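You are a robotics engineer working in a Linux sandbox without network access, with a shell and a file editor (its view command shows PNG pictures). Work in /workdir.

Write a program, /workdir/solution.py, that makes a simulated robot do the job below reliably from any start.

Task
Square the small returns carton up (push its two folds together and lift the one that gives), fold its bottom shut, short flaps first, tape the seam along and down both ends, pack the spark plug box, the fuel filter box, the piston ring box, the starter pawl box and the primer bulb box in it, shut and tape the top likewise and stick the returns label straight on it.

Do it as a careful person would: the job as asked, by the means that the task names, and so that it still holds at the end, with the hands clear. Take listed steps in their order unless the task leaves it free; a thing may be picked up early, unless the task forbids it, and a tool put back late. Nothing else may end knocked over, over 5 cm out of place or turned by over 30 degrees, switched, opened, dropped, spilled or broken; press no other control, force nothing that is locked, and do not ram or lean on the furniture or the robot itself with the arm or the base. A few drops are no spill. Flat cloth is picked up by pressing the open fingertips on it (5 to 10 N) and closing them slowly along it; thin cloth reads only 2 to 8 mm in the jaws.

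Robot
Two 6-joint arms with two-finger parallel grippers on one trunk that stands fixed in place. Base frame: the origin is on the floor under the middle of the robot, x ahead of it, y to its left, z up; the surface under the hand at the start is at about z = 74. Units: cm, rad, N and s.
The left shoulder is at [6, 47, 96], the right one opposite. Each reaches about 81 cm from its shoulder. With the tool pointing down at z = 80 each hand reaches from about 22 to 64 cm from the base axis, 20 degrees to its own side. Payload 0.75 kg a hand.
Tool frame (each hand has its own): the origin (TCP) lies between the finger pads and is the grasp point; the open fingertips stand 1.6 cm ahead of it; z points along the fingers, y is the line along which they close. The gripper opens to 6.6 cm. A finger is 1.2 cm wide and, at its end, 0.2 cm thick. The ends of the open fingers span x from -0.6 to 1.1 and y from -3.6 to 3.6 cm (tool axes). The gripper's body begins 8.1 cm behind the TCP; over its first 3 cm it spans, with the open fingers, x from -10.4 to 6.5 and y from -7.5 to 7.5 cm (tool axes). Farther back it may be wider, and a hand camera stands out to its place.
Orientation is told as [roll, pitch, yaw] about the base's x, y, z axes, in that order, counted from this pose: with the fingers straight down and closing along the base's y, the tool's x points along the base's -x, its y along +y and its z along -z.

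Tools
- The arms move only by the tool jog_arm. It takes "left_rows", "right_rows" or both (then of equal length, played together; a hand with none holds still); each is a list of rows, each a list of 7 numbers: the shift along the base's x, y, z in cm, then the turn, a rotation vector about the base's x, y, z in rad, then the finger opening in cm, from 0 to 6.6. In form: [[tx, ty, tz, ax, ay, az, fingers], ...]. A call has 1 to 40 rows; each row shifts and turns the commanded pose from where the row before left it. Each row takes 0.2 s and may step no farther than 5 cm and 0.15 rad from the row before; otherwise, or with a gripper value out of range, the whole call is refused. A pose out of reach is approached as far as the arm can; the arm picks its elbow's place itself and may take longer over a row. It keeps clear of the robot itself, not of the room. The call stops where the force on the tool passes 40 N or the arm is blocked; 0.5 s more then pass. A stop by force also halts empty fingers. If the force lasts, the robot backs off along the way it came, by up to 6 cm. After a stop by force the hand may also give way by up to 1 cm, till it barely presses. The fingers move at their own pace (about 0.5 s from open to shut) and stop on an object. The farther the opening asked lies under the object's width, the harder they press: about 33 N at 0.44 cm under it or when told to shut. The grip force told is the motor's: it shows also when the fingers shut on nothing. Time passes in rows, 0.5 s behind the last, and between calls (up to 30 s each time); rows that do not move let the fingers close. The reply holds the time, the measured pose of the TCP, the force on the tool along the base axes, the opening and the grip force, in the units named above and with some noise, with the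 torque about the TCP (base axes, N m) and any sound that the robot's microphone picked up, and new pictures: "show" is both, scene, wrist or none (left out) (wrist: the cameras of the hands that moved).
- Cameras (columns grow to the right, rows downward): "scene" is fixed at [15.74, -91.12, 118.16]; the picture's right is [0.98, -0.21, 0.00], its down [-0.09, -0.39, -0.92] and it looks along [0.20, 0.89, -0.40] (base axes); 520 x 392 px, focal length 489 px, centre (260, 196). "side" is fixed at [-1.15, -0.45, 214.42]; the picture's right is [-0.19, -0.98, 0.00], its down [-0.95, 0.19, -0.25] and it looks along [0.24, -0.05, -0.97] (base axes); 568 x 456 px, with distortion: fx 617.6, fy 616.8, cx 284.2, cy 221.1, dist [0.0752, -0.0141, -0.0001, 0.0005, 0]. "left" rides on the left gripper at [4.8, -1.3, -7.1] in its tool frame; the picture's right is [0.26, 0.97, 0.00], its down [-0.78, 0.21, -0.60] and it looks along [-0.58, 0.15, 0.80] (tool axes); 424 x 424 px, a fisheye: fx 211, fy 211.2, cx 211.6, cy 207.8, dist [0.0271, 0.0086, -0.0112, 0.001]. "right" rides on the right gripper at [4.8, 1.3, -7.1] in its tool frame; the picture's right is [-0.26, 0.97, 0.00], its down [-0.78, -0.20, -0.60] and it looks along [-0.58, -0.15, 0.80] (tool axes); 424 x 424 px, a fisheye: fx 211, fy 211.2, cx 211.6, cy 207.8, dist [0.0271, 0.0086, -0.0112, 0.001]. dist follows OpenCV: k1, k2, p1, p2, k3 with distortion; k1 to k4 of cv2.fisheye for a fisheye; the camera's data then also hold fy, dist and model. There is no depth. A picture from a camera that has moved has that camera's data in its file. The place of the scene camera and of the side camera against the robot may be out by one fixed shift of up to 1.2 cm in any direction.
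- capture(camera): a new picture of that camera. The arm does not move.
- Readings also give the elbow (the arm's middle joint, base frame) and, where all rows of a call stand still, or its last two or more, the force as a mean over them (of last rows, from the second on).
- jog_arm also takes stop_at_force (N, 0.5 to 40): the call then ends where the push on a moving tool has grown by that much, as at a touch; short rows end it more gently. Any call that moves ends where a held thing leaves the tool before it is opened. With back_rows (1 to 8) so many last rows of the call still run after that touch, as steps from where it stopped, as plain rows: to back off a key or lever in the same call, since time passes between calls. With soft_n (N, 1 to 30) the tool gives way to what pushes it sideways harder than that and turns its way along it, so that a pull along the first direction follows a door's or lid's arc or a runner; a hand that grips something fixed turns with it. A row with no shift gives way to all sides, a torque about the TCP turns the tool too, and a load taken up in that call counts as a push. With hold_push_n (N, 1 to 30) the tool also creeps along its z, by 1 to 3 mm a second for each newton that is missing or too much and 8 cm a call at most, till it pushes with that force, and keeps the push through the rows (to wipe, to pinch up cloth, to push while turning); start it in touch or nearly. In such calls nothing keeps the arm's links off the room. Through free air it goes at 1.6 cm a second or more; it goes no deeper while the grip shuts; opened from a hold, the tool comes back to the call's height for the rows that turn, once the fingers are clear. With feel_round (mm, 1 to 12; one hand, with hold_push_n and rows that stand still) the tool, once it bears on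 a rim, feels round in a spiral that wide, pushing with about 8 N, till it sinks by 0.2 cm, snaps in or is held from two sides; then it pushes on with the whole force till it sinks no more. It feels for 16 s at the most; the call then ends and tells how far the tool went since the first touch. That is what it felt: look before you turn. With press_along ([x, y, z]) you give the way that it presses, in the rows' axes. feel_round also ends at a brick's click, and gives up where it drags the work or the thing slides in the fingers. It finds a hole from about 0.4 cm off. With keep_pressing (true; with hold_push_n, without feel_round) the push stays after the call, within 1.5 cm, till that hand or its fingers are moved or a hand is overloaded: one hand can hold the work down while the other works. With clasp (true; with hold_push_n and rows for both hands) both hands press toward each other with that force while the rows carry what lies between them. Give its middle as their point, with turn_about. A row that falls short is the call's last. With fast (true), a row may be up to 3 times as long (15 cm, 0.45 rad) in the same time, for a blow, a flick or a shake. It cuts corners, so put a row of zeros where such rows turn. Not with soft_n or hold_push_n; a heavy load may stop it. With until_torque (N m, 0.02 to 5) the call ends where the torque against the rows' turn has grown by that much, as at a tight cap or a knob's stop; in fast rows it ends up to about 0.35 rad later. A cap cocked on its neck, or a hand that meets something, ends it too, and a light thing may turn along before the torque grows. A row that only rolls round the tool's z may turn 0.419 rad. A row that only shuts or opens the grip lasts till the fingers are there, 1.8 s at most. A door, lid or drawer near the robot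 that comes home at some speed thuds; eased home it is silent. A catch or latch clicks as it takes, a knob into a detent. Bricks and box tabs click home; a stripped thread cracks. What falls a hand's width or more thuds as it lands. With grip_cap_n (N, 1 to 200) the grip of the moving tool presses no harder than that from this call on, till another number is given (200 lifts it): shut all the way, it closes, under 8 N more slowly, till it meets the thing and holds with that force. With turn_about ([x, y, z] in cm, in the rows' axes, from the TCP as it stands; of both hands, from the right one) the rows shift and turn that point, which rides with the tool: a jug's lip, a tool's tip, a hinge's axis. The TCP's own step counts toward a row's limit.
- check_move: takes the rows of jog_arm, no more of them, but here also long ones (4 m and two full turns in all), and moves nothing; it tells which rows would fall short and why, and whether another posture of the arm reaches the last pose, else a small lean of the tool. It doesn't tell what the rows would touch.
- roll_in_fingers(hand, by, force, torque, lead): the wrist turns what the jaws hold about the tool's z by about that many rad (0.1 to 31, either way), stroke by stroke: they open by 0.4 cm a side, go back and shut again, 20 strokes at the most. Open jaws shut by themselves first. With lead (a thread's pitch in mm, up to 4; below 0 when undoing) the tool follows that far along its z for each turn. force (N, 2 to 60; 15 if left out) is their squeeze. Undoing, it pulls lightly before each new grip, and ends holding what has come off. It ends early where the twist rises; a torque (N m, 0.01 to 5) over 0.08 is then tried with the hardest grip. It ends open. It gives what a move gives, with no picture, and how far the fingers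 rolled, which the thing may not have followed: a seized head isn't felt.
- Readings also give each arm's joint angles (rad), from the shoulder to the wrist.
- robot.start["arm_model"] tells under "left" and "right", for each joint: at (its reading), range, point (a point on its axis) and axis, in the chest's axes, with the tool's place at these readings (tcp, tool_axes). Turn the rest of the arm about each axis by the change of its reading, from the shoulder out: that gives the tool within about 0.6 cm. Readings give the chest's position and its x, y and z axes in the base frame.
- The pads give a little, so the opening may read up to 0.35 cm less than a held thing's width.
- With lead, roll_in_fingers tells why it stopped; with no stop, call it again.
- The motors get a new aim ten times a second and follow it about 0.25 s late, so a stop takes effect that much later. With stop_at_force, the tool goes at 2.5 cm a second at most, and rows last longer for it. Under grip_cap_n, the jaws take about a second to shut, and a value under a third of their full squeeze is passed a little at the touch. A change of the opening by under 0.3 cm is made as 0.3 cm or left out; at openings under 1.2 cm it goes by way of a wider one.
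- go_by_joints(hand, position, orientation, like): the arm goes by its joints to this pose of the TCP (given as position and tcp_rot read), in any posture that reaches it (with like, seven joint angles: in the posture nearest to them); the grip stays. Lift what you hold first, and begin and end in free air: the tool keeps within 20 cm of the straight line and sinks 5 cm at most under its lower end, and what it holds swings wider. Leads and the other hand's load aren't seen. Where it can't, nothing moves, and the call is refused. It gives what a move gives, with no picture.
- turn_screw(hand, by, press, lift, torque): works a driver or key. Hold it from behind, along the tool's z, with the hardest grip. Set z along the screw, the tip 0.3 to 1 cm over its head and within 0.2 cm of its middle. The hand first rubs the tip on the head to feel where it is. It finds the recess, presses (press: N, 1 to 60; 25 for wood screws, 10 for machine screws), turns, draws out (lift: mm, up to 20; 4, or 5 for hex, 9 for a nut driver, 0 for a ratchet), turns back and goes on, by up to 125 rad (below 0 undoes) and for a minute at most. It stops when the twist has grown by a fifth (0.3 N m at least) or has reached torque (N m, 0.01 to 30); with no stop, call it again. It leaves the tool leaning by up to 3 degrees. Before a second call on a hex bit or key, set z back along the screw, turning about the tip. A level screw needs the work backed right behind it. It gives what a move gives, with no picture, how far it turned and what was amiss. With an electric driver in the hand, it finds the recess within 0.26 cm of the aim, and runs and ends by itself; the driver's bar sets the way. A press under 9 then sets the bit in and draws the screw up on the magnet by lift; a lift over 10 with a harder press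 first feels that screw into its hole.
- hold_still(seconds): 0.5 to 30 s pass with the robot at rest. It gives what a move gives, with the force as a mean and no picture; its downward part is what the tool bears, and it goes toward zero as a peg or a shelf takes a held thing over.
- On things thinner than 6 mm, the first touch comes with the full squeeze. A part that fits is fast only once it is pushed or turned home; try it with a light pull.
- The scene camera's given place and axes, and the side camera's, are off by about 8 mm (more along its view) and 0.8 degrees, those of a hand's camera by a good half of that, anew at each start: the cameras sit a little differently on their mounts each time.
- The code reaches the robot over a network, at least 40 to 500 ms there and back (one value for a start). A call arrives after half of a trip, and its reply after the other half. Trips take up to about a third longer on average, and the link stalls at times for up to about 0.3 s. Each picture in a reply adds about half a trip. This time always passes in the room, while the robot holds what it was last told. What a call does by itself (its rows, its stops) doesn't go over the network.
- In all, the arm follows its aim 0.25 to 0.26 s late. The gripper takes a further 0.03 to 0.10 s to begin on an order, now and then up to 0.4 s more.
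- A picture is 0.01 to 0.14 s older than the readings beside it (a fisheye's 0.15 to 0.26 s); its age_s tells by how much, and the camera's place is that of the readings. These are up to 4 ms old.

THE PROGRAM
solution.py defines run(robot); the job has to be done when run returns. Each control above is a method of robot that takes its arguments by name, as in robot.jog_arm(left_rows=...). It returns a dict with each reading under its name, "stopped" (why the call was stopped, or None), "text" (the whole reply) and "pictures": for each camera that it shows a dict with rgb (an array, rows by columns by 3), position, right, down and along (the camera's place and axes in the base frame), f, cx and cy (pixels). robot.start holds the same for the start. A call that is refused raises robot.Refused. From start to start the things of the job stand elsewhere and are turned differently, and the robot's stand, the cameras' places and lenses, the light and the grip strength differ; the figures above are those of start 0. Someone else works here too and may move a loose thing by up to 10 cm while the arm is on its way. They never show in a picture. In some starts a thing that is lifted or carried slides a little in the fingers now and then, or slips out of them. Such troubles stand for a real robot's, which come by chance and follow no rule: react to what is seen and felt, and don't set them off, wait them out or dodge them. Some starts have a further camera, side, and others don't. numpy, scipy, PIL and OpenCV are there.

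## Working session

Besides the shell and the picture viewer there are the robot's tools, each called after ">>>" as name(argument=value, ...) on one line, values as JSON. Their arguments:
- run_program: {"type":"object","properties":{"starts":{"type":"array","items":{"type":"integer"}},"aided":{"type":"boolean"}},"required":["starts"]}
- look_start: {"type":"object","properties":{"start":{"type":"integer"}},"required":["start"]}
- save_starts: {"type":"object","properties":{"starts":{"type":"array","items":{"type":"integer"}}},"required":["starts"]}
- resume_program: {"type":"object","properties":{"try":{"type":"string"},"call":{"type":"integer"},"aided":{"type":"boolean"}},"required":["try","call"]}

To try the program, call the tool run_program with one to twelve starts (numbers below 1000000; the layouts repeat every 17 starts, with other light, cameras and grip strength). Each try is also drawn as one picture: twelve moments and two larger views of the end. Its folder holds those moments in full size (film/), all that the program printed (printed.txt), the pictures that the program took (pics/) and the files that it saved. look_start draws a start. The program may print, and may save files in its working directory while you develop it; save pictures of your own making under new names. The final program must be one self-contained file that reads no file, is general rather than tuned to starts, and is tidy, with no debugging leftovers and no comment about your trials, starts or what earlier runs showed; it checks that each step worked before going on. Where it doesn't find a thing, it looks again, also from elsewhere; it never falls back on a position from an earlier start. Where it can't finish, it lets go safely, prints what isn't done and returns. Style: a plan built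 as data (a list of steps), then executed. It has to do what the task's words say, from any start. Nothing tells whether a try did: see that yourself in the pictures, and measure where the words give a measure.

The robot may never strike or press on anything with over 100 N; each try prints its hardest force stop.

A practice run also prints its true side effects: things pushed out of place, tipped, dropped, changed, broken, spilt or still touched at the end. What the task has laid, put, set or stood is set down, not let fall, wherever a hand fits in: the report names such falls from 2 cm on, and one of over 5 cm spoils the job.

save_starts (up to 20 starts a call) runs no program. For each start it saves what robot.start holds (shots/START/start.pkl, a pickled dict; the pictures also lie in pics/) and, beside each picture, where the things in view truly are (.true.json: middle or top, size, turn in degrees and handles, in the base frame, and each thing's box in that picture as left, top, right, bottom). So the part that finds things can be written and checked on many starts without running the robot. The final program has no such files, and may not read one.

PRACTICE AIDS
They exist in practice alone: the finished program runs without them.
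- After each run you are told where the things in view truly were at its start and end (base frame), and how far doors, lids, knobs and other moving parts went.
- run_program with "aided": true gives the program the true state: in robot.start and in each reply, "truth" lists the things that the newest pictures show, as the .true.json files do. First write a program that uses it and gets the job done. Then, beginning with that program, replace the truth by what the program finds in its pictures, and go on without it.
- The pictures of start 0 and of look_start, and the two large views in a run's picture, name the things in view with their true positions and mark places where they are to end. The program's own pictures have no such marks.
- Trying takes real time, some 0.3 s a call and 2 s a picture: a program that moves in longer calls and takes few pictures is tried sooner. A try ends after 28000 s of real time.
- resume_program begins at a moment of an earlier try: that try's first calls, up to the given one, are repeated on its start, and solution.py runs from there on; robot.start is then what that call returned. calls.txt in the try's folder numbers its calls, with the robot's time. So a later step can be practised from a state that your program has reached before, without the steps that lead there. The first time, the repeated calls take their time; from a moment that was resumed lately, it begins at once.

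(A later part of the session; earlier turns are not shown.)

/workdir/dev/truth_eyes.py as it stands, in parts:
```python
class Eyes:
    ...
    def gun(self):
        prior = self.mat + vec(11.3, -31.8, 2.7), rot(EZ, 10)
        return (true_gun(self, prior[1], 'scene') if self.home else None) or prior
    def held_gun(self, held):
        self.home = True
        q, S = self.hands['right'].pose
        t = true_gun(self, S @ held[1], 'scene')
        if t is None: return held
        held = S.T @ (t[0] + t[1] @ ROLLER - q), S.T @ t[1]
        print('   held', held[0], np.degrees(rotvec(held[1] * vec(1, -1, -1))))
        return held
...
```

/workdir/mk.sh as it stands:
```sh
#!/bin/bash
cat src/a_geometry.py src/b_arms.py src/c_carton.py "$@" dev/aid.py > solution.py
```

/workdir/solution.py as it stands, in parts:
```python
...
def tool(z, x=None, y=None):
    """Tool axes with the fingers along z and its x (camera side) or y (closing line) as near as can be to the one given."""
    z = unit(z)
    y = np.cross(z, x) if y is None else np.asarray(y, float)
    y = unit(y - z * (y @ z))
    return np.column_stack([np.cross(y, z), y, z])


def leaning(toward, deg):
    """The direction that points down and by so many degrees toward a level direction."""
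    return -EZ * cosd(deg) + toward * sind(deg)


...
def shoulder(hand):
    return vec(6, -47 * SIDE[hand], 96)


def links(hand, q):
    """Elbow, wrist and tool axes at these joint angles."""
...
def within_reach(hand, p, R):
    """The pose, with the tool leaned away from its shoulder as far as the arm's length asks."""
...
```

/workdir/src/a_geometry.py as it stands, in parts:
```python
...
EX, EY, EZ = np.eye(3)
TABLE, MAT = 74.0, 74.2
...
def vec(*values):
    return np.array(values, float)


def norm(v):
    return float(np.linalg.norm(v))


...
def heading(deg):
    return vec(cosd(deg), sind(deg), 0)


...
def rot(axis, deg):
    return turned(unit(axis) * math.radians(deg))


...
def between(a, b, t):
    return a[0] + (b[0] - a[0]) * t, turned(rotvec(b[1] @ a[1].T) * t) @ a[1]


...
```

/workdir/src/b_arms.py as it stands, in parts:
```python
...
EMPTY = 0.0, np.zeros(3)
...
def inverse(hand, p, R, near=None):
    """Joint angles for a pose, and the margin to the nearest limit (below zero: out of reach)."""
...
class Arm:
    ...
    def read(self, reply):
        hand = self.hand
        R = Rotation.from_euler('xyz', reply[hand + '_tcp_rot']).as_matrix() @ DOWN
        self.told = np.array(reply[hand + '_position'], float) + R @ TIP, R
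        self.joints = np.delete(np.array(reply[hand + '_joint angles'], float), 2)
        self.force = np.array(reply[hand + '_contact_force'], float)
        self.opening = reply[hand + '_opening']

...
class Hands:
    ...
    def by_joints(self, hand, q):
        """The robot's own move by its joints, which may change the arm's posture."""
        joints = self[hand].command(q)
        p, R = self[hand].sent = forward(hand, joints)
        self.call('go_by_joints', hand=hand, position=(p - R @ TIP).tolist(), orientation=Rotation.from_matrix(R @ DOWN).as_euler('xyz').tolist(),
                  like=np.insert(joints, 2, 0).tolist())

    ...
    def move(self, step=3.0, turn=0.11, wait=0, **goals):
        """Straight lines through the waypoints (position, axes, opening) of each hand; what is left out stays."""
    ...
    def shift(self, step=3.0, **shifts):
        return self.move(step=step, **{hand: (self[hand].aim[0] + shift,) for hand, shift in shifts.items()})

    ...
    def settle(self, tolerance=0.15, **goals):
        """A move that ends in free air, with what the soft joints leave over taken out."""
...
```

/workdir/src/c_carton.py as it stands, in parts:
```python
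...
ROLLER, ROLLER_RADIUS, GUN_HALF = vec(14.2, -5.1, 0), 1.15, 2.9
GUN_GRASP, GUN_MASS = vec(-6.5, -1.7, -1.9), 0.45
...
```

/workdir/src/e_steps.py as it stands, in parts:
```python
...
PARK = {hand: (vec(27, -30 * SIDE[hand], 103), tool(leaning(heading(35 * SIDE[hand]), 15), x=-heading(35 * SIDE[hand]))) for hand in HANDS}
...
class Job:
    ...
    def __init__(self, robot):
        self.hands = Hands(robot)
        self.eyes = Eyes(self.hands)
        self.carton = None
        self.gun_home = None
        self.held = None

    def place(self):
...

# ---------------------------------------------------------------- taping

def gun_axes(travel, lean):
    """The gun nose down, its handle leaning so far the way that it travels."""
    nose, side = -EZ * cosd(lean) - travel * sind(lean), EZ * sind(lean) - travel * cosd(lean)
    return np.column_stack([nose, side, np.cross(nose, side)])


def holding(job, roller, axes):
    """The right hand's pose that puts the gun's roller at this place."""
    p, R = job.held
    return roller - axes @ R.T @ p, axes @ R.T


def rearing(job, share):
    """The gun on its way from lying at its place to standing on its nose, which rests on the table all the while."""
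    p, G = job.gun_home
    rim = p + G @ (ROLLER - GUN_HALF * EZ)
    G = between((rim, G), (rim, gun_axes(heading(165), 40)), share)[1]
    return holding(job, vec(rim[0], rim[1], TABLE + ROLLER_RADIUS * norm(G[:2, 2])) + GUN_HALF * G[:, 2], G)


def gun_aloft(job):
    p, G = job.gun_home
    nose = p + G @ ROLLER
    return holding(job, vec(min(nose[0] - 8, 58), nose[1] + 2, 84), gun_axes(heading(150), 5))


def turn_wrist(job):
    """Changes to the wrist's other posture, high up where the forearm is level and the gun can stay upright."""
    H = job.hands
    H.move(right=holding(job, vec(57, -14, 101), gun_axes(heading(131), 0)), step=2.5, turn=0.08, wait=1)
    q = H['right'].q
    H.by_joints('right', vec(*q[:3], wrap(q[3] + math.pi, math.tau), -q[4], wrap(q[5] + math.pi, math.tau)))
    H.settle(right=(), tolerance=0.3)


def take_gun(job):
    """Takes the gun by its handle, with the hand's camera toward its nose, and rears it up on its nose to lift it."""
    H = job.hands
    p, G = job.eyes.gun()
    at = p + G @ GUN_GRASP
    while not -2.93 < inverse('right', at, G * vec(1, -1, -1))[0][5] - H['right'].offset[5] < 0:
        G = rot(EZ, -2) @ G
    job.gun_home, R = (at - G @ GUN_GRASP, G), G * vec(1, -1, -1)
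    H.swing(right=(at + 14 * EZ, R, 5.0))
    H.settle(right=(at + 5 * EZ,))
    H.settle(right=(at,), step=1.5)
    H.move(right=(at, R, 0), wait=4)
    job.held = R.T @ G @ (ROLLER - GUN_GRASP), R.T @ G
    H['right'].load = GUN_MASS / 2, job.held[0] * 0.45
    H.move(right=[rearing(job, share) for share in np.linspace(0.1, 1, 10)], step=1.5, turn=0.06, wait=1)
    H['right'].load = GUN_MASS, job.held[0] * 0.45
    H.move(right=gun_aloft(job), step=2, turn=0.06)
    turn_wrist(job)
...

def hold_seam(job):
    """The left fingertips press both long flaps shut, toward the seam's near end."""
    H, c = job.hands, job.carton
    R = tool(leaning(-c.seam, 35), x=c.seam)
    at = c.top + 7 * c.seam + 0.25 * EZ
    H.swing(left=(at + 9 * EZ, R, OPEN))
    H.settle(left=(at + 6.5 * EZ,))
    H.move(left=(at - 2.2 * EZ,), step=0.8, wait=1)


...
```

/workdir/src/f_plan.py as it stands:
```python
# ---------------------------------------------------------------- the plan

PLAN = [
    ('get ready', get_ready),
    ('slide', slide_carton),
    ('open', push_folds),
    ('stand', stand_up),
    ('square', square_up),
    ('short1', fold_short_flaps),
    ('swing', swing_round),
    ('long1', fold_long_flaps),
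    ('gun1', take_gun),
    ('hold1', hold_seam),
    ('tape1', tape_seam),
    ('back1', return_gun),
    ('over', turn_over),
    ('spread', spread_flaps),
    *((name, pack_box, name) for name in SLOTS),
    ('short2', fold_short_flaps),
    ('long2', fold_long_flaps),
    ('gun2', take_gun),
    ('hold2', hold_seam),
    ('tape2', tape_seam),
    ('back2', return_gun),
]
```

```bash
cd /workdir && python - <<'E'
import re
s=open('src/e_steps.py').read()
a=s.index('def rearing(job, share):'); b=s.index('def hold_seam(job):')
s=s[:a]+'''def rearing(job, share):
    """The gun on its way from lying at its place to standing on its nose, which rests on the table all the while."""
    p, G = job.gun_home
    rim = p + G @ (ROLLER - GUN_HALF * EZ)
    G = between((rim, rot(G[:, 0], job.gun_tilt) @ G), (rim, gun_axes(heading(165), 40)), share)[1]
    return holding(job, vec(rim[0], rim[1], TABLE + ROLLER_RADIUS * norm(G[:2, 2])) + GUN_HALF * G[:, 2], G)


def gun_aloft(job):
    p, G = job.gun_home
    nose = p + G @ ROLLER
    return holding(job, vec(min(nose[0] - 8, 58), nose[1] + 2, 84), gun_axes(heading(150), 5))


def take_gun(job):
    """Takes the gun by its handle, with the wrist bent back as the taping needs it, and rears it up on its nose to lift it."""
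    H = job.hands
    job.gun_home, job.held, job.gun_tilt = job.eyes.gun(), GUN_HELD, 0
    while not -2.98 < inverse('right', *rearing(job, 0), BENT_BACK)[0][3] - H['right'].offset[3] < 0:
        job.gun_tilt += 1
    at, R = rearing(job, 0)
    H.by_joints('right', inverse('right', at - 16 * R[:, 2], R, BENT_BACK)[0])
    H.settle(right=(at - 5 * R[:, 2], R, 5.0))
    H.settle(right=(at,), step=1.5)
    H.move(right=(at, R, 0), wait=4)
    H['right'].load = GUN_MASS / 2, job.held[0] * 0.45
    H.move(right=[rearing(job, share) for share in np.linspace(0.1, 1, 10)], step=1.5, turn=0.06, wait=1)
    H['right'].load = GUN_MASS, job.held[0] * 0.45
    H.move(right=gun_aloft(job), step=2, turn=0.06)
    H.settle(right=holding(job, vec(52, -22, 94), gun_axes(heading(135), -10)), step=2.5, turn=0.08, tolerance=0.3)
    job.held = job.eyes.held_gun(job.held)


def return_gun(job):
    H = job.hands
    H.settle(right=holding(job, vec(52, -22, 94), gun_axes(heading(135), -10)), step=2.5, turn=0.08, tolerance=0.3)
    job.held = job.eyes.held_gun(job.held)
    H.settle(right=gun_aloft(job), step=2.5, turn=0.08, tolerance=0.3)
    p, R = rearing(job, 1)
    H.move(right=(p + 2 * EZ, R), step=2, turn=0.06)
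    H.move(right=(p, R), step=0.6)
    H['right'].load = GUN_MASS / 2, job.held[0] * 0.45
    H.move(right=[rearing(job, share) for share in np.linspace(0.9, 0, 10)], step=1.5, turn=0.06, wait=1)
    H['right'].load = EMPTY
    H.move(right=(None, None, 5.0), wait=3)
    H.shift(right=-16 * H['right'].aim[1][:, 2])
    H.by_joints('right', inverse('right', *PARK['right'])[0])


'''+s[b:]
s=s.replace("# ---------------------------------------------------------------- taping\n","""# ---------------------------------------------------------------- taping

BENT_BACK = vec(0, 0, 1.5, -2, -1, 0)  # the wrist's other posture
GUN_HELD = (ROLLER - GUN_GRASP) * vec(1, -1, -1), np.diag([1.0, -1, -1])  # the roller's place and the gun's axes in the hand

""")
s=s.replace("        self.held = None\n","        self.gun_tilt = 0\n        self.held = None\n")
open('src/e_steps.py','w').write(s)
E
./mk.sh dev/truth_eyes.py src/e_steps.py src/f_plan.py; for m in 36.5 42.1 48.5; do MATX=$m python mock.py - | grep -E 'gun|tape|back|WARN|FAIL|hold' ; done;  MATX=42.1 python mock.py - | grep -E '^# ' | head -30
```

```text
WARN right [ 41.9 -34.9  88.5] margin -0.01 [ 0.3  0.1  1.9 -3.1 -1.1  0.1] [ 0.3  0.2  1.9 -3.1 -1.1  0.1]
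WARN right [ 41.8 -34.7  85.8] margin -0.01 [ 0.3  0.2  1.9 -3.1 -1.1  0.1] [ 0.3  0.2  1.9 -3.1 -1.   0.1]
WARN right [ 41.8 -34.5  83. ] margin -0.00 [ 0.3  0.2  1.9 -3.1 -1.   0.1] [ 0.3  0.3  2.  -3.1 -0.9  0.1]
== gun1 {}
== hold1 {}
== tape1 {}
WARN right [ 41.8 -34.5  83.3] margin -0.00 [ 0.3  0.3  2.  -3.  -0.8  0.1] [ 0.3  0.3  2.  -3.1 -0.9  0.1]
WARN right [ 41.8 -34.7  86. ] margin -0.01 [ 0.3  0.3  2.  -3.1 -0.9  0.1] [ 0.3  0.2  1.9 -3.1 -1.   0.1]
WARN right [ 41.9 -34.9  88.6] margin -0.01 [ 0.3  0.2  1.9 -3.1 -1.   0.1] [ 0.3  0.2  1.9 -3.1 -1.1  0.1]
WARN right [ 41.9 -35.1  91.3] margin -0.02 [ 0.3  0.2  1.9 -3.1 -1.1  0.1] [ 0.3  0.1  1.9 -3.1 -1.1  0.1]
== back1 {}
WARN right [ 31.1 -32.   77.4] margin 0.45 [ 0.6  0.3  2.6 -2.4  0.2  2.7] [ 0.6  0.1  2.6 -1.7  0.1  2. ]
WARN right [ 31.1 -32.   80.3] margin 0.46 [ 0.6  0.1  2.6 -1.7  0.1  2. ] [ 0.6 -0.   2.6 -0.8  0.2  1.1]
WARN right [ 33.  -45.3  78. ] margin 0.37 [ 0.1 -0.1  2.7 -0.6  0.1  0.8] [ 0.1  0.   2.7 -2.   0.1  2.1]
WARN right [ 33.  -45.3  80.3] margin 0.38 [ 0.1  0.1  2.7 -2.3  0.1  2.5] [ 0.1 -0.1  2.7 -0.6  0.1  0.8]
WARN left [32.6 32.8 77.6] margin 0.48 [ 0.6  0.3  2.6 -2.4  0.2  2.6] [ 0.6  0.1  2.6 -1.5  0.1  1.8]
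WARN left [32.6 32.8 80.4] margin 0.50 [ 0.6  0.1  2.6 -1.5  0.1  1.8] [ 0.6  0.   2.6 -0.7  0.2  1. ]
WARN right [ 41.9 -34.9  88.5] margin -0.01 [ 0.3  0.1  1.9 -3.1 -1.1  0.1] [ 0.3  0.2  1.9 -3.1 -1.1  0.1]
WARN right [ 41.8 -34.7  85.8] margin -0.01 [ 0.3  0.2  1.9 -3.1 -1.1  0.1] [ 0.3  0.2  1.9 -3.1 -1.   0.1]
WARN right [ 41.8 -34.5  83. ] margin -0.00 [ 0.3  0.2  1.9 -3.1 -1.   0.1] [ 0.3  0.3  2.  -3.1 -0.9  0.1]
== gun2 {}
== hold2 {}
== tape2 {}
WARN right [ 41.8 -34.5  83.3] margin -0.00 [ 0.3  0.3  2.  -3.  -0.8  0.1] [ 0.3  0.3  2.  -3.1 -0.9  0.1]
WARN right [ 41.8 -34.7  86. ] margin -0.01 [ 0.3  0.3  2.  -3.1 -0.9  0.1] [ 0.3  0.2  1.9 -3.1 -1.   0.1]
WARN right [ 41.9 -34.9  88.6] margin -0.01 [ 0.3  0.2  1.9 -3.1 -1.   0.1] [ 0.3  0.2  1.9 -3.1 -1.1  0.1]
WARN right [ 41.9 -35.1  91.3] margin -0.02 [ 0.3  0.2  1.9 -3.1 -1.1  0.1] [ 0.3  0.1  1.9 -3.1 -1.1  0.1]
== back2 {}
== gun1 {}
== hold1 {}
== tape1 {}
== back1 {}
WARN right [ 31.1 -32.   77.4] margin 0.45 [ 0.6  0.3  2.6 -2.4  0.2  2.7] [ 0.6  0.1  2.6 -1.7  0.1  2. ]
WARN right [ 31.1 -32.   80.3] margin 0.46 [ 0.6  0.1  2.6 -1.7  0.1  2. ] [ 0.6 -0.   2.6 -0.8  0.2  1.1]
WARN right [ 33.  -45.3  78. ] margin 0.37 [ 0.1 -0.1  2.7 -0.6  0.1  0.8] [ 0.1  0.   2.7 -2.   0.1  2.1]
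WARN right [ 33.  -45.3  80.3] margin 0.38 [ 0.1  0.1  2.7 -2.3  0.1  2.5] [ 0.1 -0.1  2.7 -0.6  0.1  0.8]
WARN left [32.6 32.8 77.6] margin 0.48 [ 0.6  0.3  2.6 -2.4  0.2  2.6] [ 0.6  0.1  2.6 -1.5  0.1  1.8]
WARN left [32.6 32.8 80.4] margin 0.50 [ 0.6  0.1  2.6 -1.5  0.1  1.8] [ 0.6  0.   2.6 -0.7  0.2  1. ]
== gun2 {}
== hold2 {}
== tape2 {}
== back2 {}
WARN right [ 53.9 -35.1  88.6] margin -0.00 [ 0.2  0.5  1.3 -3.1 -1.3  0. ] [ 0.2  0.5  1.3 -3.1 -1.3  0. ]
== gun1 {}
== hold1 {}
== tape1 {}
WARN right [ 53.9 -35.1  88.7] margin -0.00 [ 0.2  0.6  1.4 -3.  -1.2  0. ] [ 0.2  0.5  1.3 -3.1 -1.3  0. ]
WARN right [ 54.  -35.4  91.3] margin -0.00 [ 0.2  0.5  1.3 -3.1 -1.3  0. ] [ 0.2  0.5  1.3 -3.1 -1.3  0. ]
== back1 {}
WARN right [ 31.1 -32.   77.4] margin 0.45 [ 0.6  0.3  2.6 -2.4  0.2  2.7] [ 0.6  0.1  2.6 -1.7  0.1  2. ]
WARN right [ 31.1 -32.   80.3] margin 0.46 [ 0.6  0.1  2.6 -1.7  0.1  2. ] [ 0.6 -0.   2.6 -0.8  0.2  1.1]
WARN right [ 33.  -45.3  78. ] margin 0.37 [ 0.1 -0.1  2.7 -0.6  0.1  0.8] [ 0.1  0.   2.7 -2.   0.1  2.1]
WARN right [ 33.  -45.3  80.3] margin 0.38 [ 0.1  0.1  2.7 -2.3  0.1  2.5] [ 0.1 -0.1  2.7 -0.6  0.1  0.8]
WARN left [32.6 32.8 77.6] margin 0.48 [ 0.6  0.3  2.6 -2.4  0.2  2.6] [ 0.6  0.1  2.6 -1.5  0.1  1.8]
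WARN left [32.6 32.8 80.4] margin 0.50 [ 0.6  0.1  2.6 -1.5  0.1  1.8] [ 0.6  0.   2.6 -0.7  0.2  1. ]
WARN right [ 53.9 -35.1  88.6] margin -0.00 [ 0.2  0.5  1.3 -3.1 -1.3  0. ] [ 0.2  0.5  1.3 -3.1 -1.3  0. ]
== gun2 {}
== hold2 {}
== tape2 {}
WARN right [ 53.9 -35.1  88.7] margin -0.00 [ 0.2  0.6  1.4 -3.  -1.2  0. ] [ 0.2  0.5  1.3 -3.1 -1.3  0. ]
WARN right [ 54.  -35.4  91.3] margin -0.00 [ 0.2  0.5  1.3 -3.1 -1.3  0. ] [ 0.2  0.5  1.3 -3.1 -1.3  0. ]
== back2 {}
# (np.float64(-11.6), np.float64(-4.4), -56) [ 0.2  0.5  1.9 -0.7 -1.   1.4]
# (np.float64(-10.304692060258013), np.float64(-4.4), -56) [ 0.2  0.5  1.9 -0.7 -1.   1.4]
# (np.float64(-9.009559061344657), np.float64(-4.4), -56) [ 0.3  0.5  2.  -0.6 -1.   1.4]
# (np.float64(-9.009559061344657), np.float64(-2.0000000000000004), -60) [ 0.3  0.5  1.9 -0.6 -1.   1.5]
# (np.float64(-9.009559061344657), np.float64(-0.5000000000000004), -60) [ 0.3  0.4  1.9 -0.7 -0.9  1.5]
# (np.float64(-9.009559061344657), np.float64(0.7118665599711103), -60) [ 0.3  0.4  1.9 -0.7 -0.9  1.5]
# (-10.45, 2.4, -12) [ 0.5  0.   1.9 -0.6 -0.5  0.7]
# (np.float64(-10.45), np.float64(-0.4500000000000002), -12) [ 0.5  0.1  2.  -0.5 -0.5  0.6]
# (np.float64(-10.45), np.float64(-2.45376832147835), -12) [ 0.5  0.1  2.  -0.4 -0.6  0.6]
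# (np.float64(-10.45), np.float64(-4.457633364306204), -12) [ 0.5  0.2  2.  -0.4 -0.7  0.5]
# (-2, np.float64(-4.457633364306204), 0) [ 0.9  0.1  2.   0.2 -0.6 -0.2]
# (4, np.float64(-4.457633364306204), 15) [ 1.2  0.2  1.9  0.7 -0.7 -0.9]
# (9.5, np.float64(-4.457633364306204), 30) [ 1.4  0.4  1.7  1.  -0.8 -1.4]
# (12.5, -0.6, 48) [ 1.6  0.6  1.4  1.3 -0.9 -1.9]
# (13.0, -0.6, 76) [ 1.7  0.9  1.1  1.3 -1.  -2.4]
# (np.float64(11.3), np.float64(-0.6), 76) [ 1.6  0.8  1.2  1.2 -0.9 -2.4]
# (np.float64(9.699092817918203), np.float64(-0.6), 76) [ 1.6  0.8  1.3  1.2 -0.9 -2.3]
# (np.float64(8.098387559452823), np.float64(-0.6), 76) [ 1.6  0.7  1.4  1.2 -0.9 -2.2]
# (np.float64(8.098387559452823), -2.7, 73) [ 1.6  0.7  1.4  1.1 -1.  -2.2]
# (np.float64(8.098387559452823), -5, 70) [ 1.6  0.7  1.4  1.1 -1.  -2.1]
# (4, 9, 20) [ 1.2  0.1  1.6  1.4 -0.5 -1.7]
# (np.float64(-11.6), np.float64(-4.4), -56) [ 0.2  0.7  1.9 -0.6 -1.1  1.3]
# (np.float64(-10.301200092041064), np.float64(-4.4), -56) [ 0.2  0.7  1.9 -0.6 -1.1  1.3]
# (np.float64(-9.002701327231769), np.float64(-4.4), -56) [ 0.3  0.7  1.9 -0.6 -1.1  1.2]
# (np.float64(-9.002701327231769), np.float64(-2.0000000000000004), -60) [ 0.3  0.7  1.9 -0.6 -1.1  1.3]
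# (np.float64(-9.002701327231769), np.float64(-0.5000000000000004), -60) [ 0.3  0.6  1.9 -0.6 -1.1  1.4]
# (np.float64(-9.002701327231769), np.float64(0.7133915243644646), -60) [ 0.3  0.6  1.9 -0.6 -1.   1.4]
# (-10.45, 2.4, -12) [ 0.5  0.2  2.  -0.4 -0.7  0.5]
# (np.float64(-10.45), np.float64(-0.4500000000000002), -12) [ 0.5  0.2  2.1 -0.4 -0.8  0.5]
# (np.float64(-10.45), np.float64(-2.4526027210866914), -12) [ 0.5  0.3  2.1 -0.3 -0.8  0.4]
```

>>> resume_program(try="033_start0", call=84, aided=true)

```text
start 0: the program ran to its end; ended at 381 s after 80 calls; force stops 0; side effects: none; picture: runs/035_start0/film.png
truly, at the start (base frame, cm): spark plug box middle [31.5, 33.1, 75.3], turned 164.0 degrees; small returns carton inside top [40.7, 3.6, 82.0], turned -96.0 degrees; fuel filter box middle [41.8, 29.2, 75.7], turned -172.0 degrees; piston ring box middle [31.1, -32.0, 75.0], turned -162.0 degrees; starter pawl box middle [32.7, -45.3, 75.2], turned -3.0 degrees; primer bulb box middle [44.4, -26.8, 75.6], turned -94.0 degrees; returns label middle [57.4, 33.2, 81.5], turned -53.0 degrees; small returns carton left bottom flap middle [37.0, 7.5, 75.0], turned to 0.0 degrees (shut 90.0, open 0.0); small returns carton back bottom flap middle [34.8, -10.9, 75.3], turned to 0.0 degrees (shut 90.0, open 0.0); small returns carton left wall middle [45.4, 6.7, 75.0], turned to 2.0 degrees (shut 90.0, open 0.0); small returns carton right bottom flap middle [34.8, -14.4, 74.6], turned to -0.0 degrees (shut 90.0, open 0.0); small returns carton front bottom flap middle [36.2, 4.0, 74.4], turned to 0.0 degrees (shut 90.0, open 0.0); small returns carton back wall middle [43.6, -11.8, 75.3], turned to 178.0 degrees (shut 90.0, open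 0.0); small returns carton right wall middle [43.3, -15.3, 74.6], turned to 2.0 degrees (shut 90.0, open 0.0); small returns carton left top flap middle [53.9, 5.8, 75.0], turned to 0.0 degrees (shut 90.0, open 0.0); label feeder middle [59.5, 34.8, 77.7], turned -53.0 degrees
truly, at the end (base frame, cm): small returns carton middle [34.4, -9.4, 86.8], turned -44.0 degrees; spark plug box middle [31.5, 33.1, 75.3], turned 164.0 degrees; small returns carton inside top [39.7, -3.9, 91.3], turned -44.0 degrees; fuel filter box middle [41.8, 29.2, 75.7], turned -172.0 degrees; piston ring box middle [31.1, -32.0, 75.0], turned -162.0 degrees; starter pawl box middle [32.7, -45.3, 75.2], turned -3.0 degrees; primer bulb box middle [44.4, -26.9, 75.6], turned -95.0 degrees; returns label middle [57.4, 33.2, 81.5], turned -53.0 degrees; small returns carton front bottom flap middle [37.0, -6.7, 91.9], turned to 90.2 degrees (shut 90.0, open 0.0); small returns carton right bottom flap middle [45.3, -9.2, 91.5], turned to 90.2 degrees (shut 90.0, open 0.0); small returns carton right wall middle [48.0, -12.0, 86.8], turned to 87.4 degrees (shut 90.0, open 0.0); small returns carton front top flap middle [34.4, -9.4, 78.0], turned to 1.1 degrees (shut 90.0, open 0.0); small returns carton left bottom flap middle [34.6, 0.9, 91.3], turned to 92.7 degrees (shut 90.0, open 0.0); small returns carton back bottom flap middle [42.9, -1.6, 91.9], turned to 90.2 degrees (shut 90.0, open 0.0); small returns carton left wall middle [32.0, 3.7, 86.8], turned to 87.4 degrees (shut 90.0, open 0.0); red tape gun middle [50.2, -31.0, 76.9], turned 14.0 degrees
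truly, parts that move: small returns carton left bottom flap turns from 90 (shut) to 0 (open) degrees: 0 at the start, 0 to 153.1 on the way, 92.7 at the end; small returns carton back bottom flap turns from 90 (shut) to 0 (open) degrees: 0 at the start, -1.2 to 90.3 on the way, 90.2 at the end; small returns carton left wall turns from 90 (shut) to 0 (open) degrees: 2 at the start, 2 to 130.9 on the way, 87.4 at the end; small returns carton right bottom flap turns from 90 (shut) to 0 (open) degrees: -0 at the start, -0 to 148.6 on the way, 90.2 at the end; small returns carton front bottom flap turns from 90 (shut) to 0 (open) degrees: 0 at the start, -1 to 90.4 on the way, 90.2 at the end; small returns carton back wall turns from 90 (shut) to 0 (open) degrees: 178 at the start, 49.1 to 178 on the way, 92.6 at the end; small returns carton right wall turns from 90 (shut) to 0 (open) degrees: 2 at the start, 2 to 130.9 on the way, 87.4 at the end; small returns carton left top flap turns from 90 (shut) to 0 (open) degrees: 0 at the start, 0 to 0 on the way, 0 at the end
03 -5.77 true 11.83 -5.80 lat 1.25 [1.39, -0.92, -2.51]
#137 r[19.5 22.1 94.7] e[-0.4  0.9 -6. ] r3 F[ 0 -6 -3] o2.17 stopped in row 8 (right hand): the arm was blocked; the commanded pose is now the measured one 
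     cmd [ 9.4 -0.6 76. ] kin 10.42 -6.38 true 11.18 -6.27 lat 1.09 [1.38, -0.92, -2.5]
#139 r[19.8 21.8 95. ] e[-0.5  1.1 -5.7] r3 F[ 0 -1 -4] o2.17 stopped in row 8 (right hand): the arm was blocked; the commanded pose is now the measured one 
     cmd [ 8.8 -0.6 76. ] kin 10.04 -6.20 true 10.84 -6.21 lat 0.95 [1.36, -0.92, -2.47]
#141 r[20.3 21.1 93.6] e[-0.3  0.8 -6. ] r4 F[ 0 -6 -3] o2.17 stopped in row 8 (right hand): the arm was blocked; the commanded pose is now the measured one 
     cmd [ 8.8 -2.7 73. ] kin 9.30 -7.74 true 10.09 -7.73 lat 1.23 [1.34, -0.92, -2.42]
#143 r[ 21.1  20.2 101. ] e[0.1 0.3 2.7] r3 F[ 0  9 -7] o2.17  
     cmd [ 8.8 -5.  70. ] kin 9.23 -2.81 true 9.94 -2.70 lat 0.01 [1.27, -0.94, -2.31]
#145 r[ 34.6   5.1 125.2] e[0.1 0.3 2.3] r3 F[ 1  6 -2] o2.17  heard: snap
     cmd [ 4  9 20] kin 4.66 11.21 true 5.36 11.38 lat -0.12 [1.64, -0.55, -2.0]
#147 l[42.1  0.6 98.4] e[ 0.  -0.8  3.3] r4 F[ 0 -1 -3] o6.60  
#148 l[ 41.6  13.2 103.6] e[ 0.1 -0.8  3.5] r5 F[ 6 -3  0] o6.60  
#149 l[ 26.9  29.2 106.1] e[-0.1 -0.8  3.1] r3 F[ 2 -2  1] o6.60  
== tape1: call 150 t349
#151 r[ 58.9 -25.6 117.6] e[-0.2  0.3  2.9] r3 F[-5 -2 -6] o2.17  
#152 r[ 59.2 -26.7 114.9] e[ 0.1 -0.8  0.2] r2 F[ 0  1 -2] o2.17  
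#153 r[ 59.3 -26.  114.9] e[ 0.2 -0.1  0.2] r1 F[-5 -1 -5] o2.17  
   held [21.8  4.3 -2.5] [0.6 0.7 0.8]
#155 r[ 60.4 -31.4 106.7] e[-0.5 -0.6  0.6] r3 F[-5  1 -4] o2.17  
#156 r[ 60.9 -30.8 106.1] e[-0. -0. -0.] r1 F[-5  0 -4] o2.17  
#157 r[ 56.7 -31.6  96.9] e[-0.7 -0.2  0.4] r4 F[-5  2 -3] o2.17  
#158 r[ 56.7 -31.7  94.8] e[-0.7 -0.3  0.4] r4 F[-4  1 -2] o2.17  
#159 r[ 44.6 -34.2  75.8] e[-1.5 -0.5  0.6] r6 F[1 1 0] o2.17  
#160 r[ 44.6 -34.2  75.7] e[-1.5 -0.6  0.6] r6 F[2 0 0] o2.17  
#161 r[ 44.4 -34.3  75.6] e[-1.6 -0.6  0.5] r6 F[1 1 1] o4.97  
WARN right [ 46.3 -34.4  85.8] margin -0.00 [ 0.3  0.4  1.8 -3.  -1.   0. ] [ 0.3  0.4  1.7 -3.1 -1.1  0. ]
WARN right [ 46.4 -34.6  88.4] margin -0.01 [ 0.3  0.4  1.7 -3.1 -1.1  0. ] [ 0.3  0.3  1.7 -3.1 -1.1  0. ]
WARN right [ 46.5 -34.8  91.1] margin -0.01 [ 0.3  0.3  1.7 -3.1 -1.1  0. ] [ 0.3  0.3  1.7 -3.1 -1.2  0. ]
#162 r[ 45.5 -35.3  91.4] e[-0.9 -0.6  0.3] r6 F[ 0  0 -2] o4.97  
#163 r[ 28.5 -29.7 101.9] e[ 1.5  0.3 -1.1] r2 F[3 2 2] o4.97  
== back1: call 164 t381
```

```bash
cd /workdir && cut -c1-190 runs/035_start0/printed.txt | head -110
```

```text
resumed after long1 00224.90_28_31_105_26_-30_104.pkl 00224.90_28_31_105_26_-30_104
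#85 r[ 47.8 -35.3  91.7] e[0.3 0.1 0.4] r1 F[-5  0 -1] o0.00  
#86 r[ 47.8 -34.2  80.8] e[0.4 0.2 0.4] r1 F[1 0 2] o4.99  
#87 r[ 47.3 -34.4  80.4] e[-0.1  0.   0.1] r0 F[ 0 -1  2] o4.99  
#88 r[ 47.4 -34.   75.4] e[ 0.1 -0.   0.1] r0 F[2 0 1] o4.99  
#89 r[ 47.3 -34.   75.3] e[-0. -0. -0.] r0 F[1 0 7] o2.24  
#90 r[ 57.6 -31.9  93.4] e[-0.1 -0.   0.2] r1 F[1 0 2] o2.18  
#91 r[ 57.6 -31.9  93.4] e[-0.  -0.1  0.3] r1 F[1 0 3] o2.17  
#92 r[ 60.3 -30.7 104.6] e[-0.   0.1 -0.3] r1 F[ 0  0 -7] o2.17  
#93 r[ 58.2 -25.5 113.2] e[-0.1  0.1 -0.6] r1 F[ 6  0 -5] o2.17  
#94 r[ 58.3 -25.6 114.1] e[ 0.1 -0.1  0.3] r0 F[ 0  1 -7] o2.17  
   held [21.8  3.7 -1.9] [-1.  -1.1 -0.8]
== gun1: call 96 t251
#97 l[ 33.4   2.5 102.2] e[ 0.1 -0.4  0.9] r1 F[-2  4 -1] o6.60  
#98 l[33.4  3.1 98.9] e[0.1 0.2 0.1] r0 F[0 0 2] o6.60  
#99 l[33.2  3.  98.8] e[-0.2  0.1 -0. ] r0 F[-2  4 -1] o6.60  
#100 l[33.3  3.  98.8] e[-0.   0.1  0. ] r0 F[-2  4 -1] o6.60  
#101 l[33.8  2.7 92.3] e[ 0.5 -0.2  2.2] r3 F[-4  5 17] o6.54  
== hold1: call 102 t260
#103 r[ 62.5 -26.5 106.4] e[-0.2 -0.1  0.3] r1 F[ 1  0 -3] o2.17  
#104 r[ 62.7 -26.8  96.5] e[-0.1 -0.2  0.1] r1 F[-2  0 -2] o2.17  
#105 r[ 61.4 -25.5  96.8] e[ 0.3 -1.   0.4] r2 F[ 7 -3 -7] o2.17  
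     cmd [-11.6  -4.4 -56. ] kin -12.77 -4.55 true -12.66 -5.17 lat -0.09 [-0.64, -0.89, 1.32]
#107 r[ 61.7 -25.7  97.7] e[ 0.4 -0.8  0.3] r3 F[ 1 -2 -8] o2.17  
     cmd [-11.6  -2.  -60. ] kin -12.72 -2.58 true -12.71 -3.51 lat -0.36 [-0.67, -0.87, 1.41]
#109 r[ 61.7 -25.7  99.2] e[ 0.3 -0.8  0.3] r3 F[ 1 -3 -8] o2.17  
     cmd [-11.6  -0.5 -60. ] kin -12.73 -1.03 true -12.69 -1.93 lat -0.42 [-0.69, -0.84, 1.45]
#111 r[ 61.7 -25.7 100.8] e[ 0.3 -0.8  0.4] r3 F[ 2 -3 -7] o2.17  
     cmd [-11.6   1.  -60. ] kin -12.72 0.51 true -12.61 -0.36 lat -0.28 [-0.72, -0.81, 1.49]
#113 r[ 52.9 -15.6 114.7] e[-0.  -0.1  0.3] r1 F[ 0  0 -7] o2.17  heard: rip
#114 r[ 52.4 -15.  115.2] e[ 0.  -0.1  0.3] r1 F[ 2  0 -7] o2.17  
     cmd [-10.4   2.4 -12. ] kin -10.48 2.74 true -11.02 2.46 lat -0.41 [-0.48, -0.33, 0.64]
#116 r[ 52.3 -15.1 113.4] e[-0.1 -0.3  1.4] r3 F[ 2 -1  6] o2.17  
     cmd [-10.4  -0.5 -12. ] kin -9.82 1.23 true -9.74 1.21 lat -0.33 [-0.36, -0.42, 0.55]
#118 r[ 52.2 -15.1 113.3] e[-0.1 -0.2  1.6] r4 F[2 0 7] o2.17  
     cmd [-10.4  -0.8 -12. ] kin -9.61 1.15 true -9.43 1.13 lat -0.37 [-0.35, -0.43, 0.55]
#120 r[ 43.9  -5.8 114.9] e[ 0.2 -0.5  1.9] r3 F[-1 -5  2] o2.17  heard: rip, rip, rip
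     cmd [-2.  -0.8  0. ] kin -1.98 1.12 true -1.61 1.23 lat -0.79 [0.52, -0.4, -0.48]
#122 l[33.4  3.1 95.1] e[ 0.1  0.2 -0.1] r0 F[ 0  0 -2] o6.60  
#123 l[42.2  1.6 94.4] e[0.1 0.2 0.4] r2 F[-8  5  0] o6.60  heard: rip
#124 l[42.2  0.9 92.8] e[ 0.1 -0.5  2.6] r4 F[ 6 -4 20] o6.57  
#125 r[ 36.2   2.9 115.1] e[ 0.3 -0.5  1.8] r3 F[-1 -4  3] o2.17  heard: rip, rip
     cmd [ 4.  -0.8 15. ] kin 3.38 0.98 true 3.58 1.14 lat -0.71 [1.06, -0.57, -1.26]
#127 r[ 28.7  11.3 113.7] e[ 0.4 -0.4  1.5] r2 F[ 1 -5  1] o2.17  heard: rip, rip, rip
     cmd [ 9.5 -0.8 30. ] kin 8.78 0.79 true 8.84 1.13 lat -0.17 [1.3, -0.74, -1.75]
#129 r[ 22.7  18.1 109.3] e[ 0.4 -0.4  0.3] r2 F[ 0 -8 -5] o2.17  heard: rip
     cmd [12.5 -0.6 48. ] kin 12.58 -0.68 true 12.91 -0.30 lat 0.55 [1.42, -0.85, -2.13]
#131 r[ 17.9  23.7 100.9] e[ 0.3 -0.1  0.3] r2 F[ 1 -8 -4] o2.17  
     cmd [13.  -0.6 76. ] kin 13.07 -1.04 true 13.59 -0.53 lat 0.70 [1.44, -0.93, -2.63]
#133 r[18.3 22.7 96. ] e[-0.3  0.2 -4.6] r3 F[ 0 -1 -4] o2.17 stopped in row 5 (right hand): the arm was blocked; the commanded pose is now the measured one heard: rip
     cmd [11.3 -0.6 76. ] kin 11.82 -5.50 true 12.63 -5.56 lat 1.37 [1.41, -0.92, -2.52]
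#135 r[19.  22.4 95.4] e[-0.4  0.7 -5.2] r3 F[ 0 -7 -3] o2.17 stopped in row 8 (right hand): the arm was blocked; the commanded pose is now the measured one 
     cmd [10.2 -0.6 76. ] kin 11.03 -5.77 true 11.83 -5.80 lat 1.25 [1.39, -0.92, -2.51]
#137 r[19.5 22.1 94.7] e[-0.4  0.9 -6. ] r3 F[ 0 -6 -3] o2.17 stopped in row 8 (right hand): the arm was blocked; the commanded pose is now the measured one 
     cmd [ 9.4 -0.6 76. ] kin 10.42 -6.38 true 11.18 -6.27 lat 1.09 [1.38, -0.92, -2.5]
#139 r[19.8 21.8 95. ] e[-0.5  1.1 -5.7] r3 F[ 0 -1 -4] o2.17 stopped in row 8 (right hand): the arm was blocked; the commanded pose is now the measured one 
     cmd [ 8.8 -0.6 76. ] kin 10.04 -6.20 true 10.84 -6.21 lat 0.95 [1.36, -0.92, -2.47]
#141 r[20.3 21.1 93.6] e[-0.3  0.8 -6. ] r4 F[ 0 -6 -3] o2.17 stopped in row 8 (right hand): the arm was blocked; the commanded pose is now the measured one 
     cmd [ 8.8 -2.7 73. ] kin 9.30 -7.74 true 10.09 -7.73 lat 1.23 [1.34, -0.92, -2.42]
#143 r[ 21.1  20.2 101. ] e[0.1 0.3 2.7] r3 F[ 0  9 -7] o2.17  
     cmd [ 8.8 -5.  70. ] kin 9.23 -2.81 true 9.94 -2.70 lat 0.01 [1.27, -0.94, -2.31]
#145 r[ 34.6   5.1 125.2] e[0.1 0.3 2.3] r3 F[ 1  6 -2] o2.17  heard: snap
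     cmd [ 4  9 20] kin 4.66 11.21 true 5.36 11.38 lat -0.12 [1.64, -0.55, -2.0]
#147 l[42.1  0.6 98.4] e[ 0.  -0.8  3.3] r4 F[ 0 -1 -3] o6.60  
#148 l[ 41.6  13.2 103.6] e[ 0.1 -0.8  3.5] r5 F[ 6 -3  0] o6.60  
#149 l[ 26.9  29.2 106.1] e[-0.1 -0.8  3.1] r3 F[ 2 -2  1] o6.60  
== tape1: call 150 t349
#151 r[ 58.9 -25.6 117.6] e[-0.2  0.3  2.9] r3 F[-5 -2 -6] o2.17  
#152 r[ 59.2 -26.7 114.9] e[ 0.1 -0.8  0.2] r2 F[ 0  1 -2] o2.17  
#153 r[ 59.3 -26.  114.9] e[ 0.2 -0.1  0.2] r1 F[-5 -1 -5] o2.17  
   held [21.8  4.3 -2.5] [0.6 0.7 0.8]
#155 r[ 60.4 -31.4 106.7] e[-0.5 -0.6  0.6] r3 F[-5  1 -4] o2.17  
#156 r[ 60.9 -30.8 106.1] e[-0. -0. -0.] r1 F[-5  0 -4] o2.17  
#157 r[ 56.7 -31.6  96.9] e[-0.7 -0.2  0.4] r4 F[-5  2 -3] o2.17  
#158 r[ 56.7 -31.7  94.8] e[-0.7 -0.3  0.4] r4 F[-4  1 -2] o2.17  
#159 r[ 44.6 -34.2  75.8] e[-1.5 -0.5  0.6] r6 F[1 1 0] o2.17  
#160 r[ 44.6 -34.2  75.7] e[-1.5 -0.6  0.6] r6 F[2 0 0] o2.17  
#161 r[ 44.4 -34.3  75.6] e[-1.6 -0.6  0.5] r6 F[1 1 1] o4.97  
WARN right [ 46.3 -34.4  85.8] margin -0.00 [ 0.3  0.4  1.8 -3.  -1.   0. ] [ 0.3  0.4  1.7 -3.1 -1.1  0. ]
WARN right [ 46.4 -34.6  88.4] margin -0.01 [ 0.3  0.4  1.7 -3.1 -1.1  0. ] [ 0.3  0.3  1.7 -3.1 -1.1  0. ]
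WARN right [ 46.5 -34.8  91.1] margin -0.01 [ 0.3  0.3  1.7 -3.1 -1.1  0. ] [ 0.3  0.3  1.7 -3.1 -1.2  0. ]
#162 r[ 45.5 -35.3  91.4] e[-0.9 -0.6  0.3] r6 F[ 0  0 -2] o4.97  
#163 r[ 28.5 -29.7 101.9] e[ 1.5  0.3 -1.1] r2 F[3 2 2] o4.97  
== back1: call 164 t381
```

View /workdir/runs/035_start0/film.png

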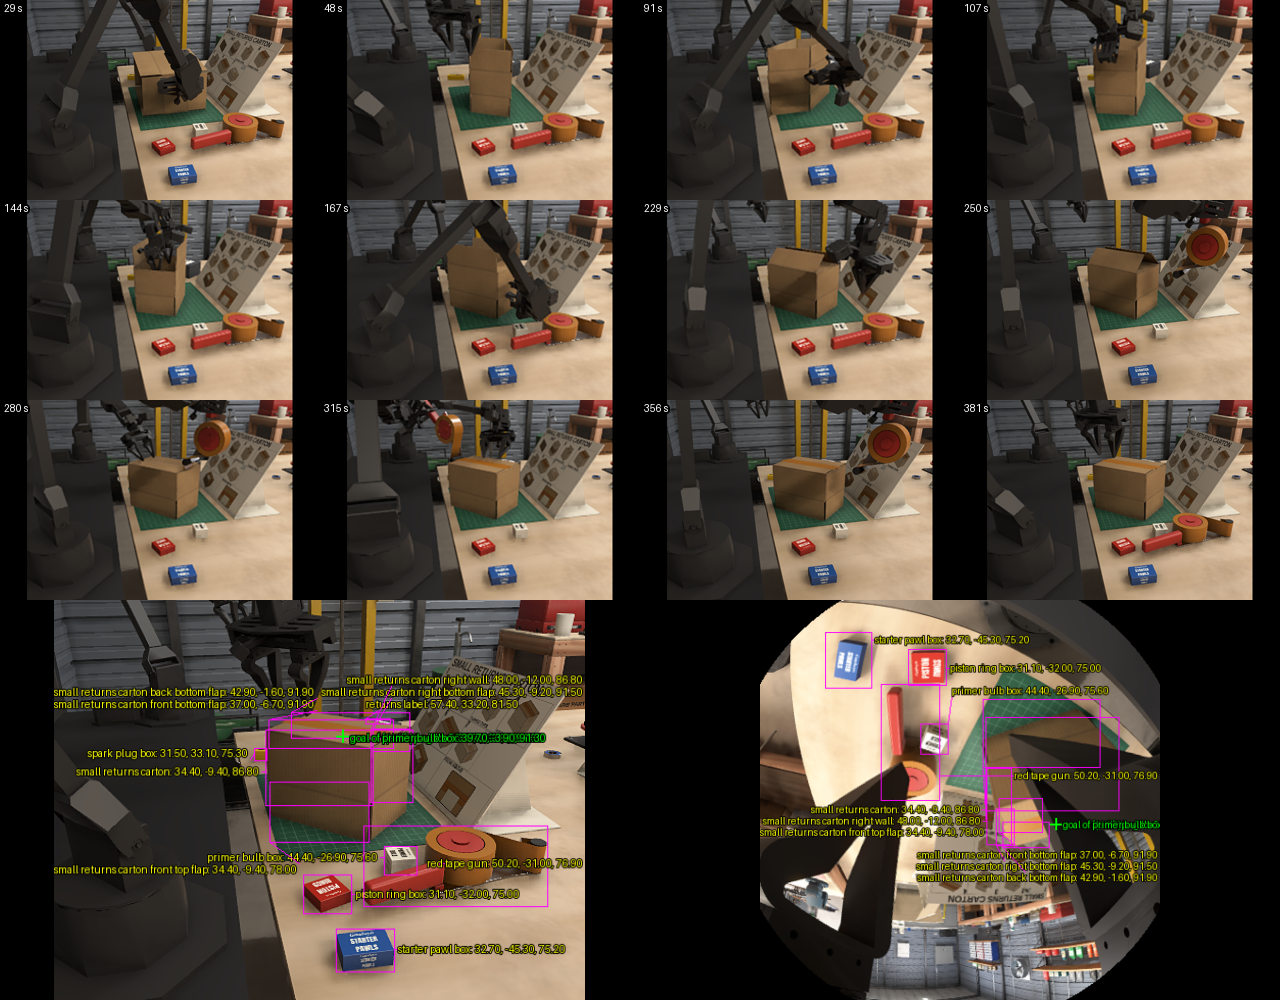

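```bash
cd /workdir && ls runs/035_start0 runs/035_start0/pics | head -60; sed -n '129,137p' runs/035_start0/calls.txt | cut -c1-600
```

```text
runs/035_start0:
calls.txt
film
film.png
pics
printed.txt
solution.py

runs/035_start0/pics:
120_scene.json
120_scene.png
132_side.json
132_side.png
134_side.json
134_side.png
136_side.json
136_side.png
138_side.json
138_side.png
142_side.json
142_side.png
144_side.json
144_side.png
146_side.json
146_side.png
148_side.json
148_side.png
154_side.json
154_side.png
156_side.json
156_side.png
159_side.json
159_side.png
161_side.json
161_side.png
163_side.json
163_side.png
165_side.json
165_side.png
167_side.json
167_side.png
169_side.json
169_side.png
171_side.json
171_side.png
174_side.json
174_side.png
176_side.json
176_side.png
185_scene.json
185_scene.png
129 314.7 s jog_arm
130 314.8 s capture
131 320.2 s jog_arm
132 320.2 s capture
133 322.1 s jog_arm
134 322.1 s capture
135 324.2 s jog_arm
136 324.3 s capture
137 326.5 s jog_arm
```

```bash
cd /workdir && python mont.py 35 1.0 3 '161_side' '163_side' '165_side' '169_side' '174_side' '176_side' && cat > t23.py <<'E'
import solution as S, numpy as np
from solution import *
np.set_printoptions(precision=2,suppress=True,linewidth=200)
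G=gun_axes(heading(134),76); R=G*vec(1,-1,-1)
for p in (vec(17.9,23.7,100.9),vec(18.3,22.7,96),vec(19.3,22.4,100.9)):
    q,m=inverse('right',p,R,BENT_BACK); print(q,m,links('right',q)[:2], norm(links('right',q)[1]-shoulder('right')))
R=tool(leaning(-heading(44),45),x=heading(44)); p,R=within_reach('left',vec(42.2,.9,90),R); q,m=inverse('left',p,R); print(q,links('left',q)[:2])
E
python t23.py
```

```text
(912, 1704, 3)
[ 1.64  0.91  0.96 -1.81  0.91  0.62] 0.3018643567332745 (array([  4.13, -19.72, 109.73]), array([  2.16,   8.9 , 100.97])) 56.25668955004069
[ 1.63  0.94  1.06 -1.92  0.94  0.79] 0.2659988806652137 (array([  4.26, -19.24, 108.74]), array([ 2.56,  7.9 , 96.07])) 55.012474671101884
[ 1.62  0.85  1.07 -1.87  0.9   0.7 ] 0.36033685781806335 (array([  4.82, -20.53, 111.3 ]), array([  3.56,   7.6 , 100.97])) 54.88497848655167
[ 0.65  0.95  0.72  0.79  1.55 -1.76] (array([ 28.28,  30.22, 108.57]), array([ 52.12,  12.28, 105.45]))
```

View /workdir/view/a.png

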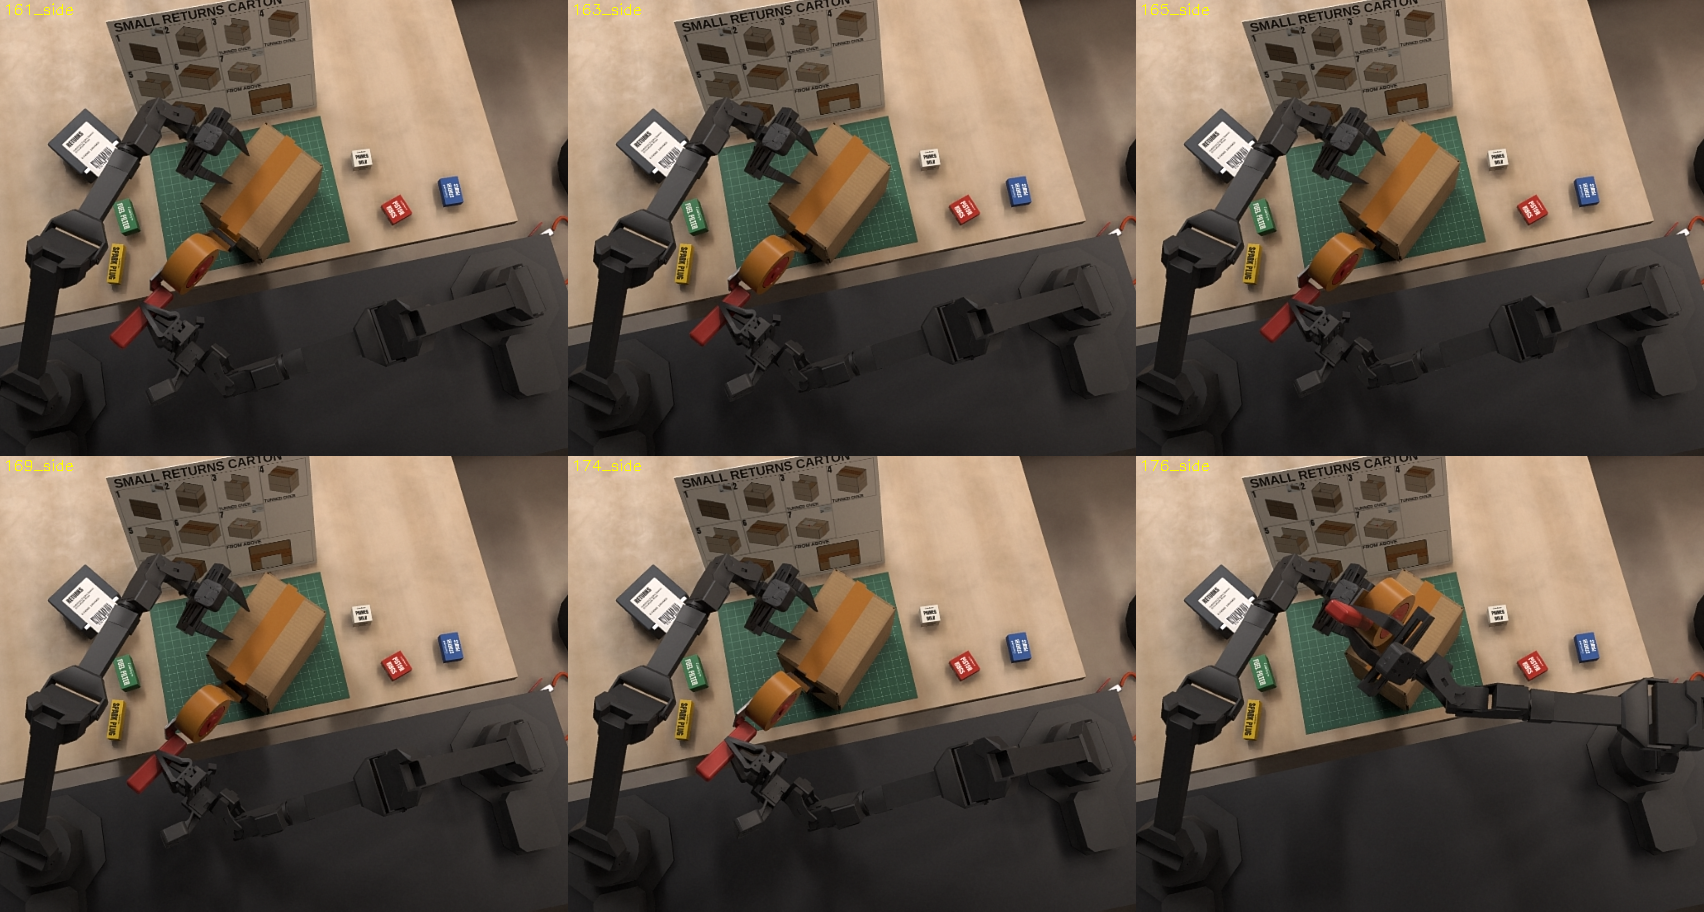

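```bash
cd /workdir && grep -l blocked runs/*/printed.txt; grep -h -B2 blocked runs/0[0-2]*/printed.txt runs/03[0-4]*/printed.txt | cut -c1-220 | head -40
```

```text
runs/032_start0/printed.txt
runs/035_start0/printed.txt
== short1: call 53 t115
#54 l[57.  15.3 99.7] e[0.2 0.3 0.8] r1 F[-7  2  3] o3.46 r[ 35.9 -12.4  99.1] e[ 0.2 -0.3  0.2] r1 F[1 0 1] o3.50  
#55 l[54.7 12.7 85.8] e[-0.1 -0.   0.9] r1 F[3 0 0] o3.50 r[37.5 -9.9 85.4] e[-0.1 -0.1  0.5] r1 F[ 2  2 -4] o3.50 stopped in row 6 (left hand): the arm was blocked (hand on something outside); the commanded pose is now 
```

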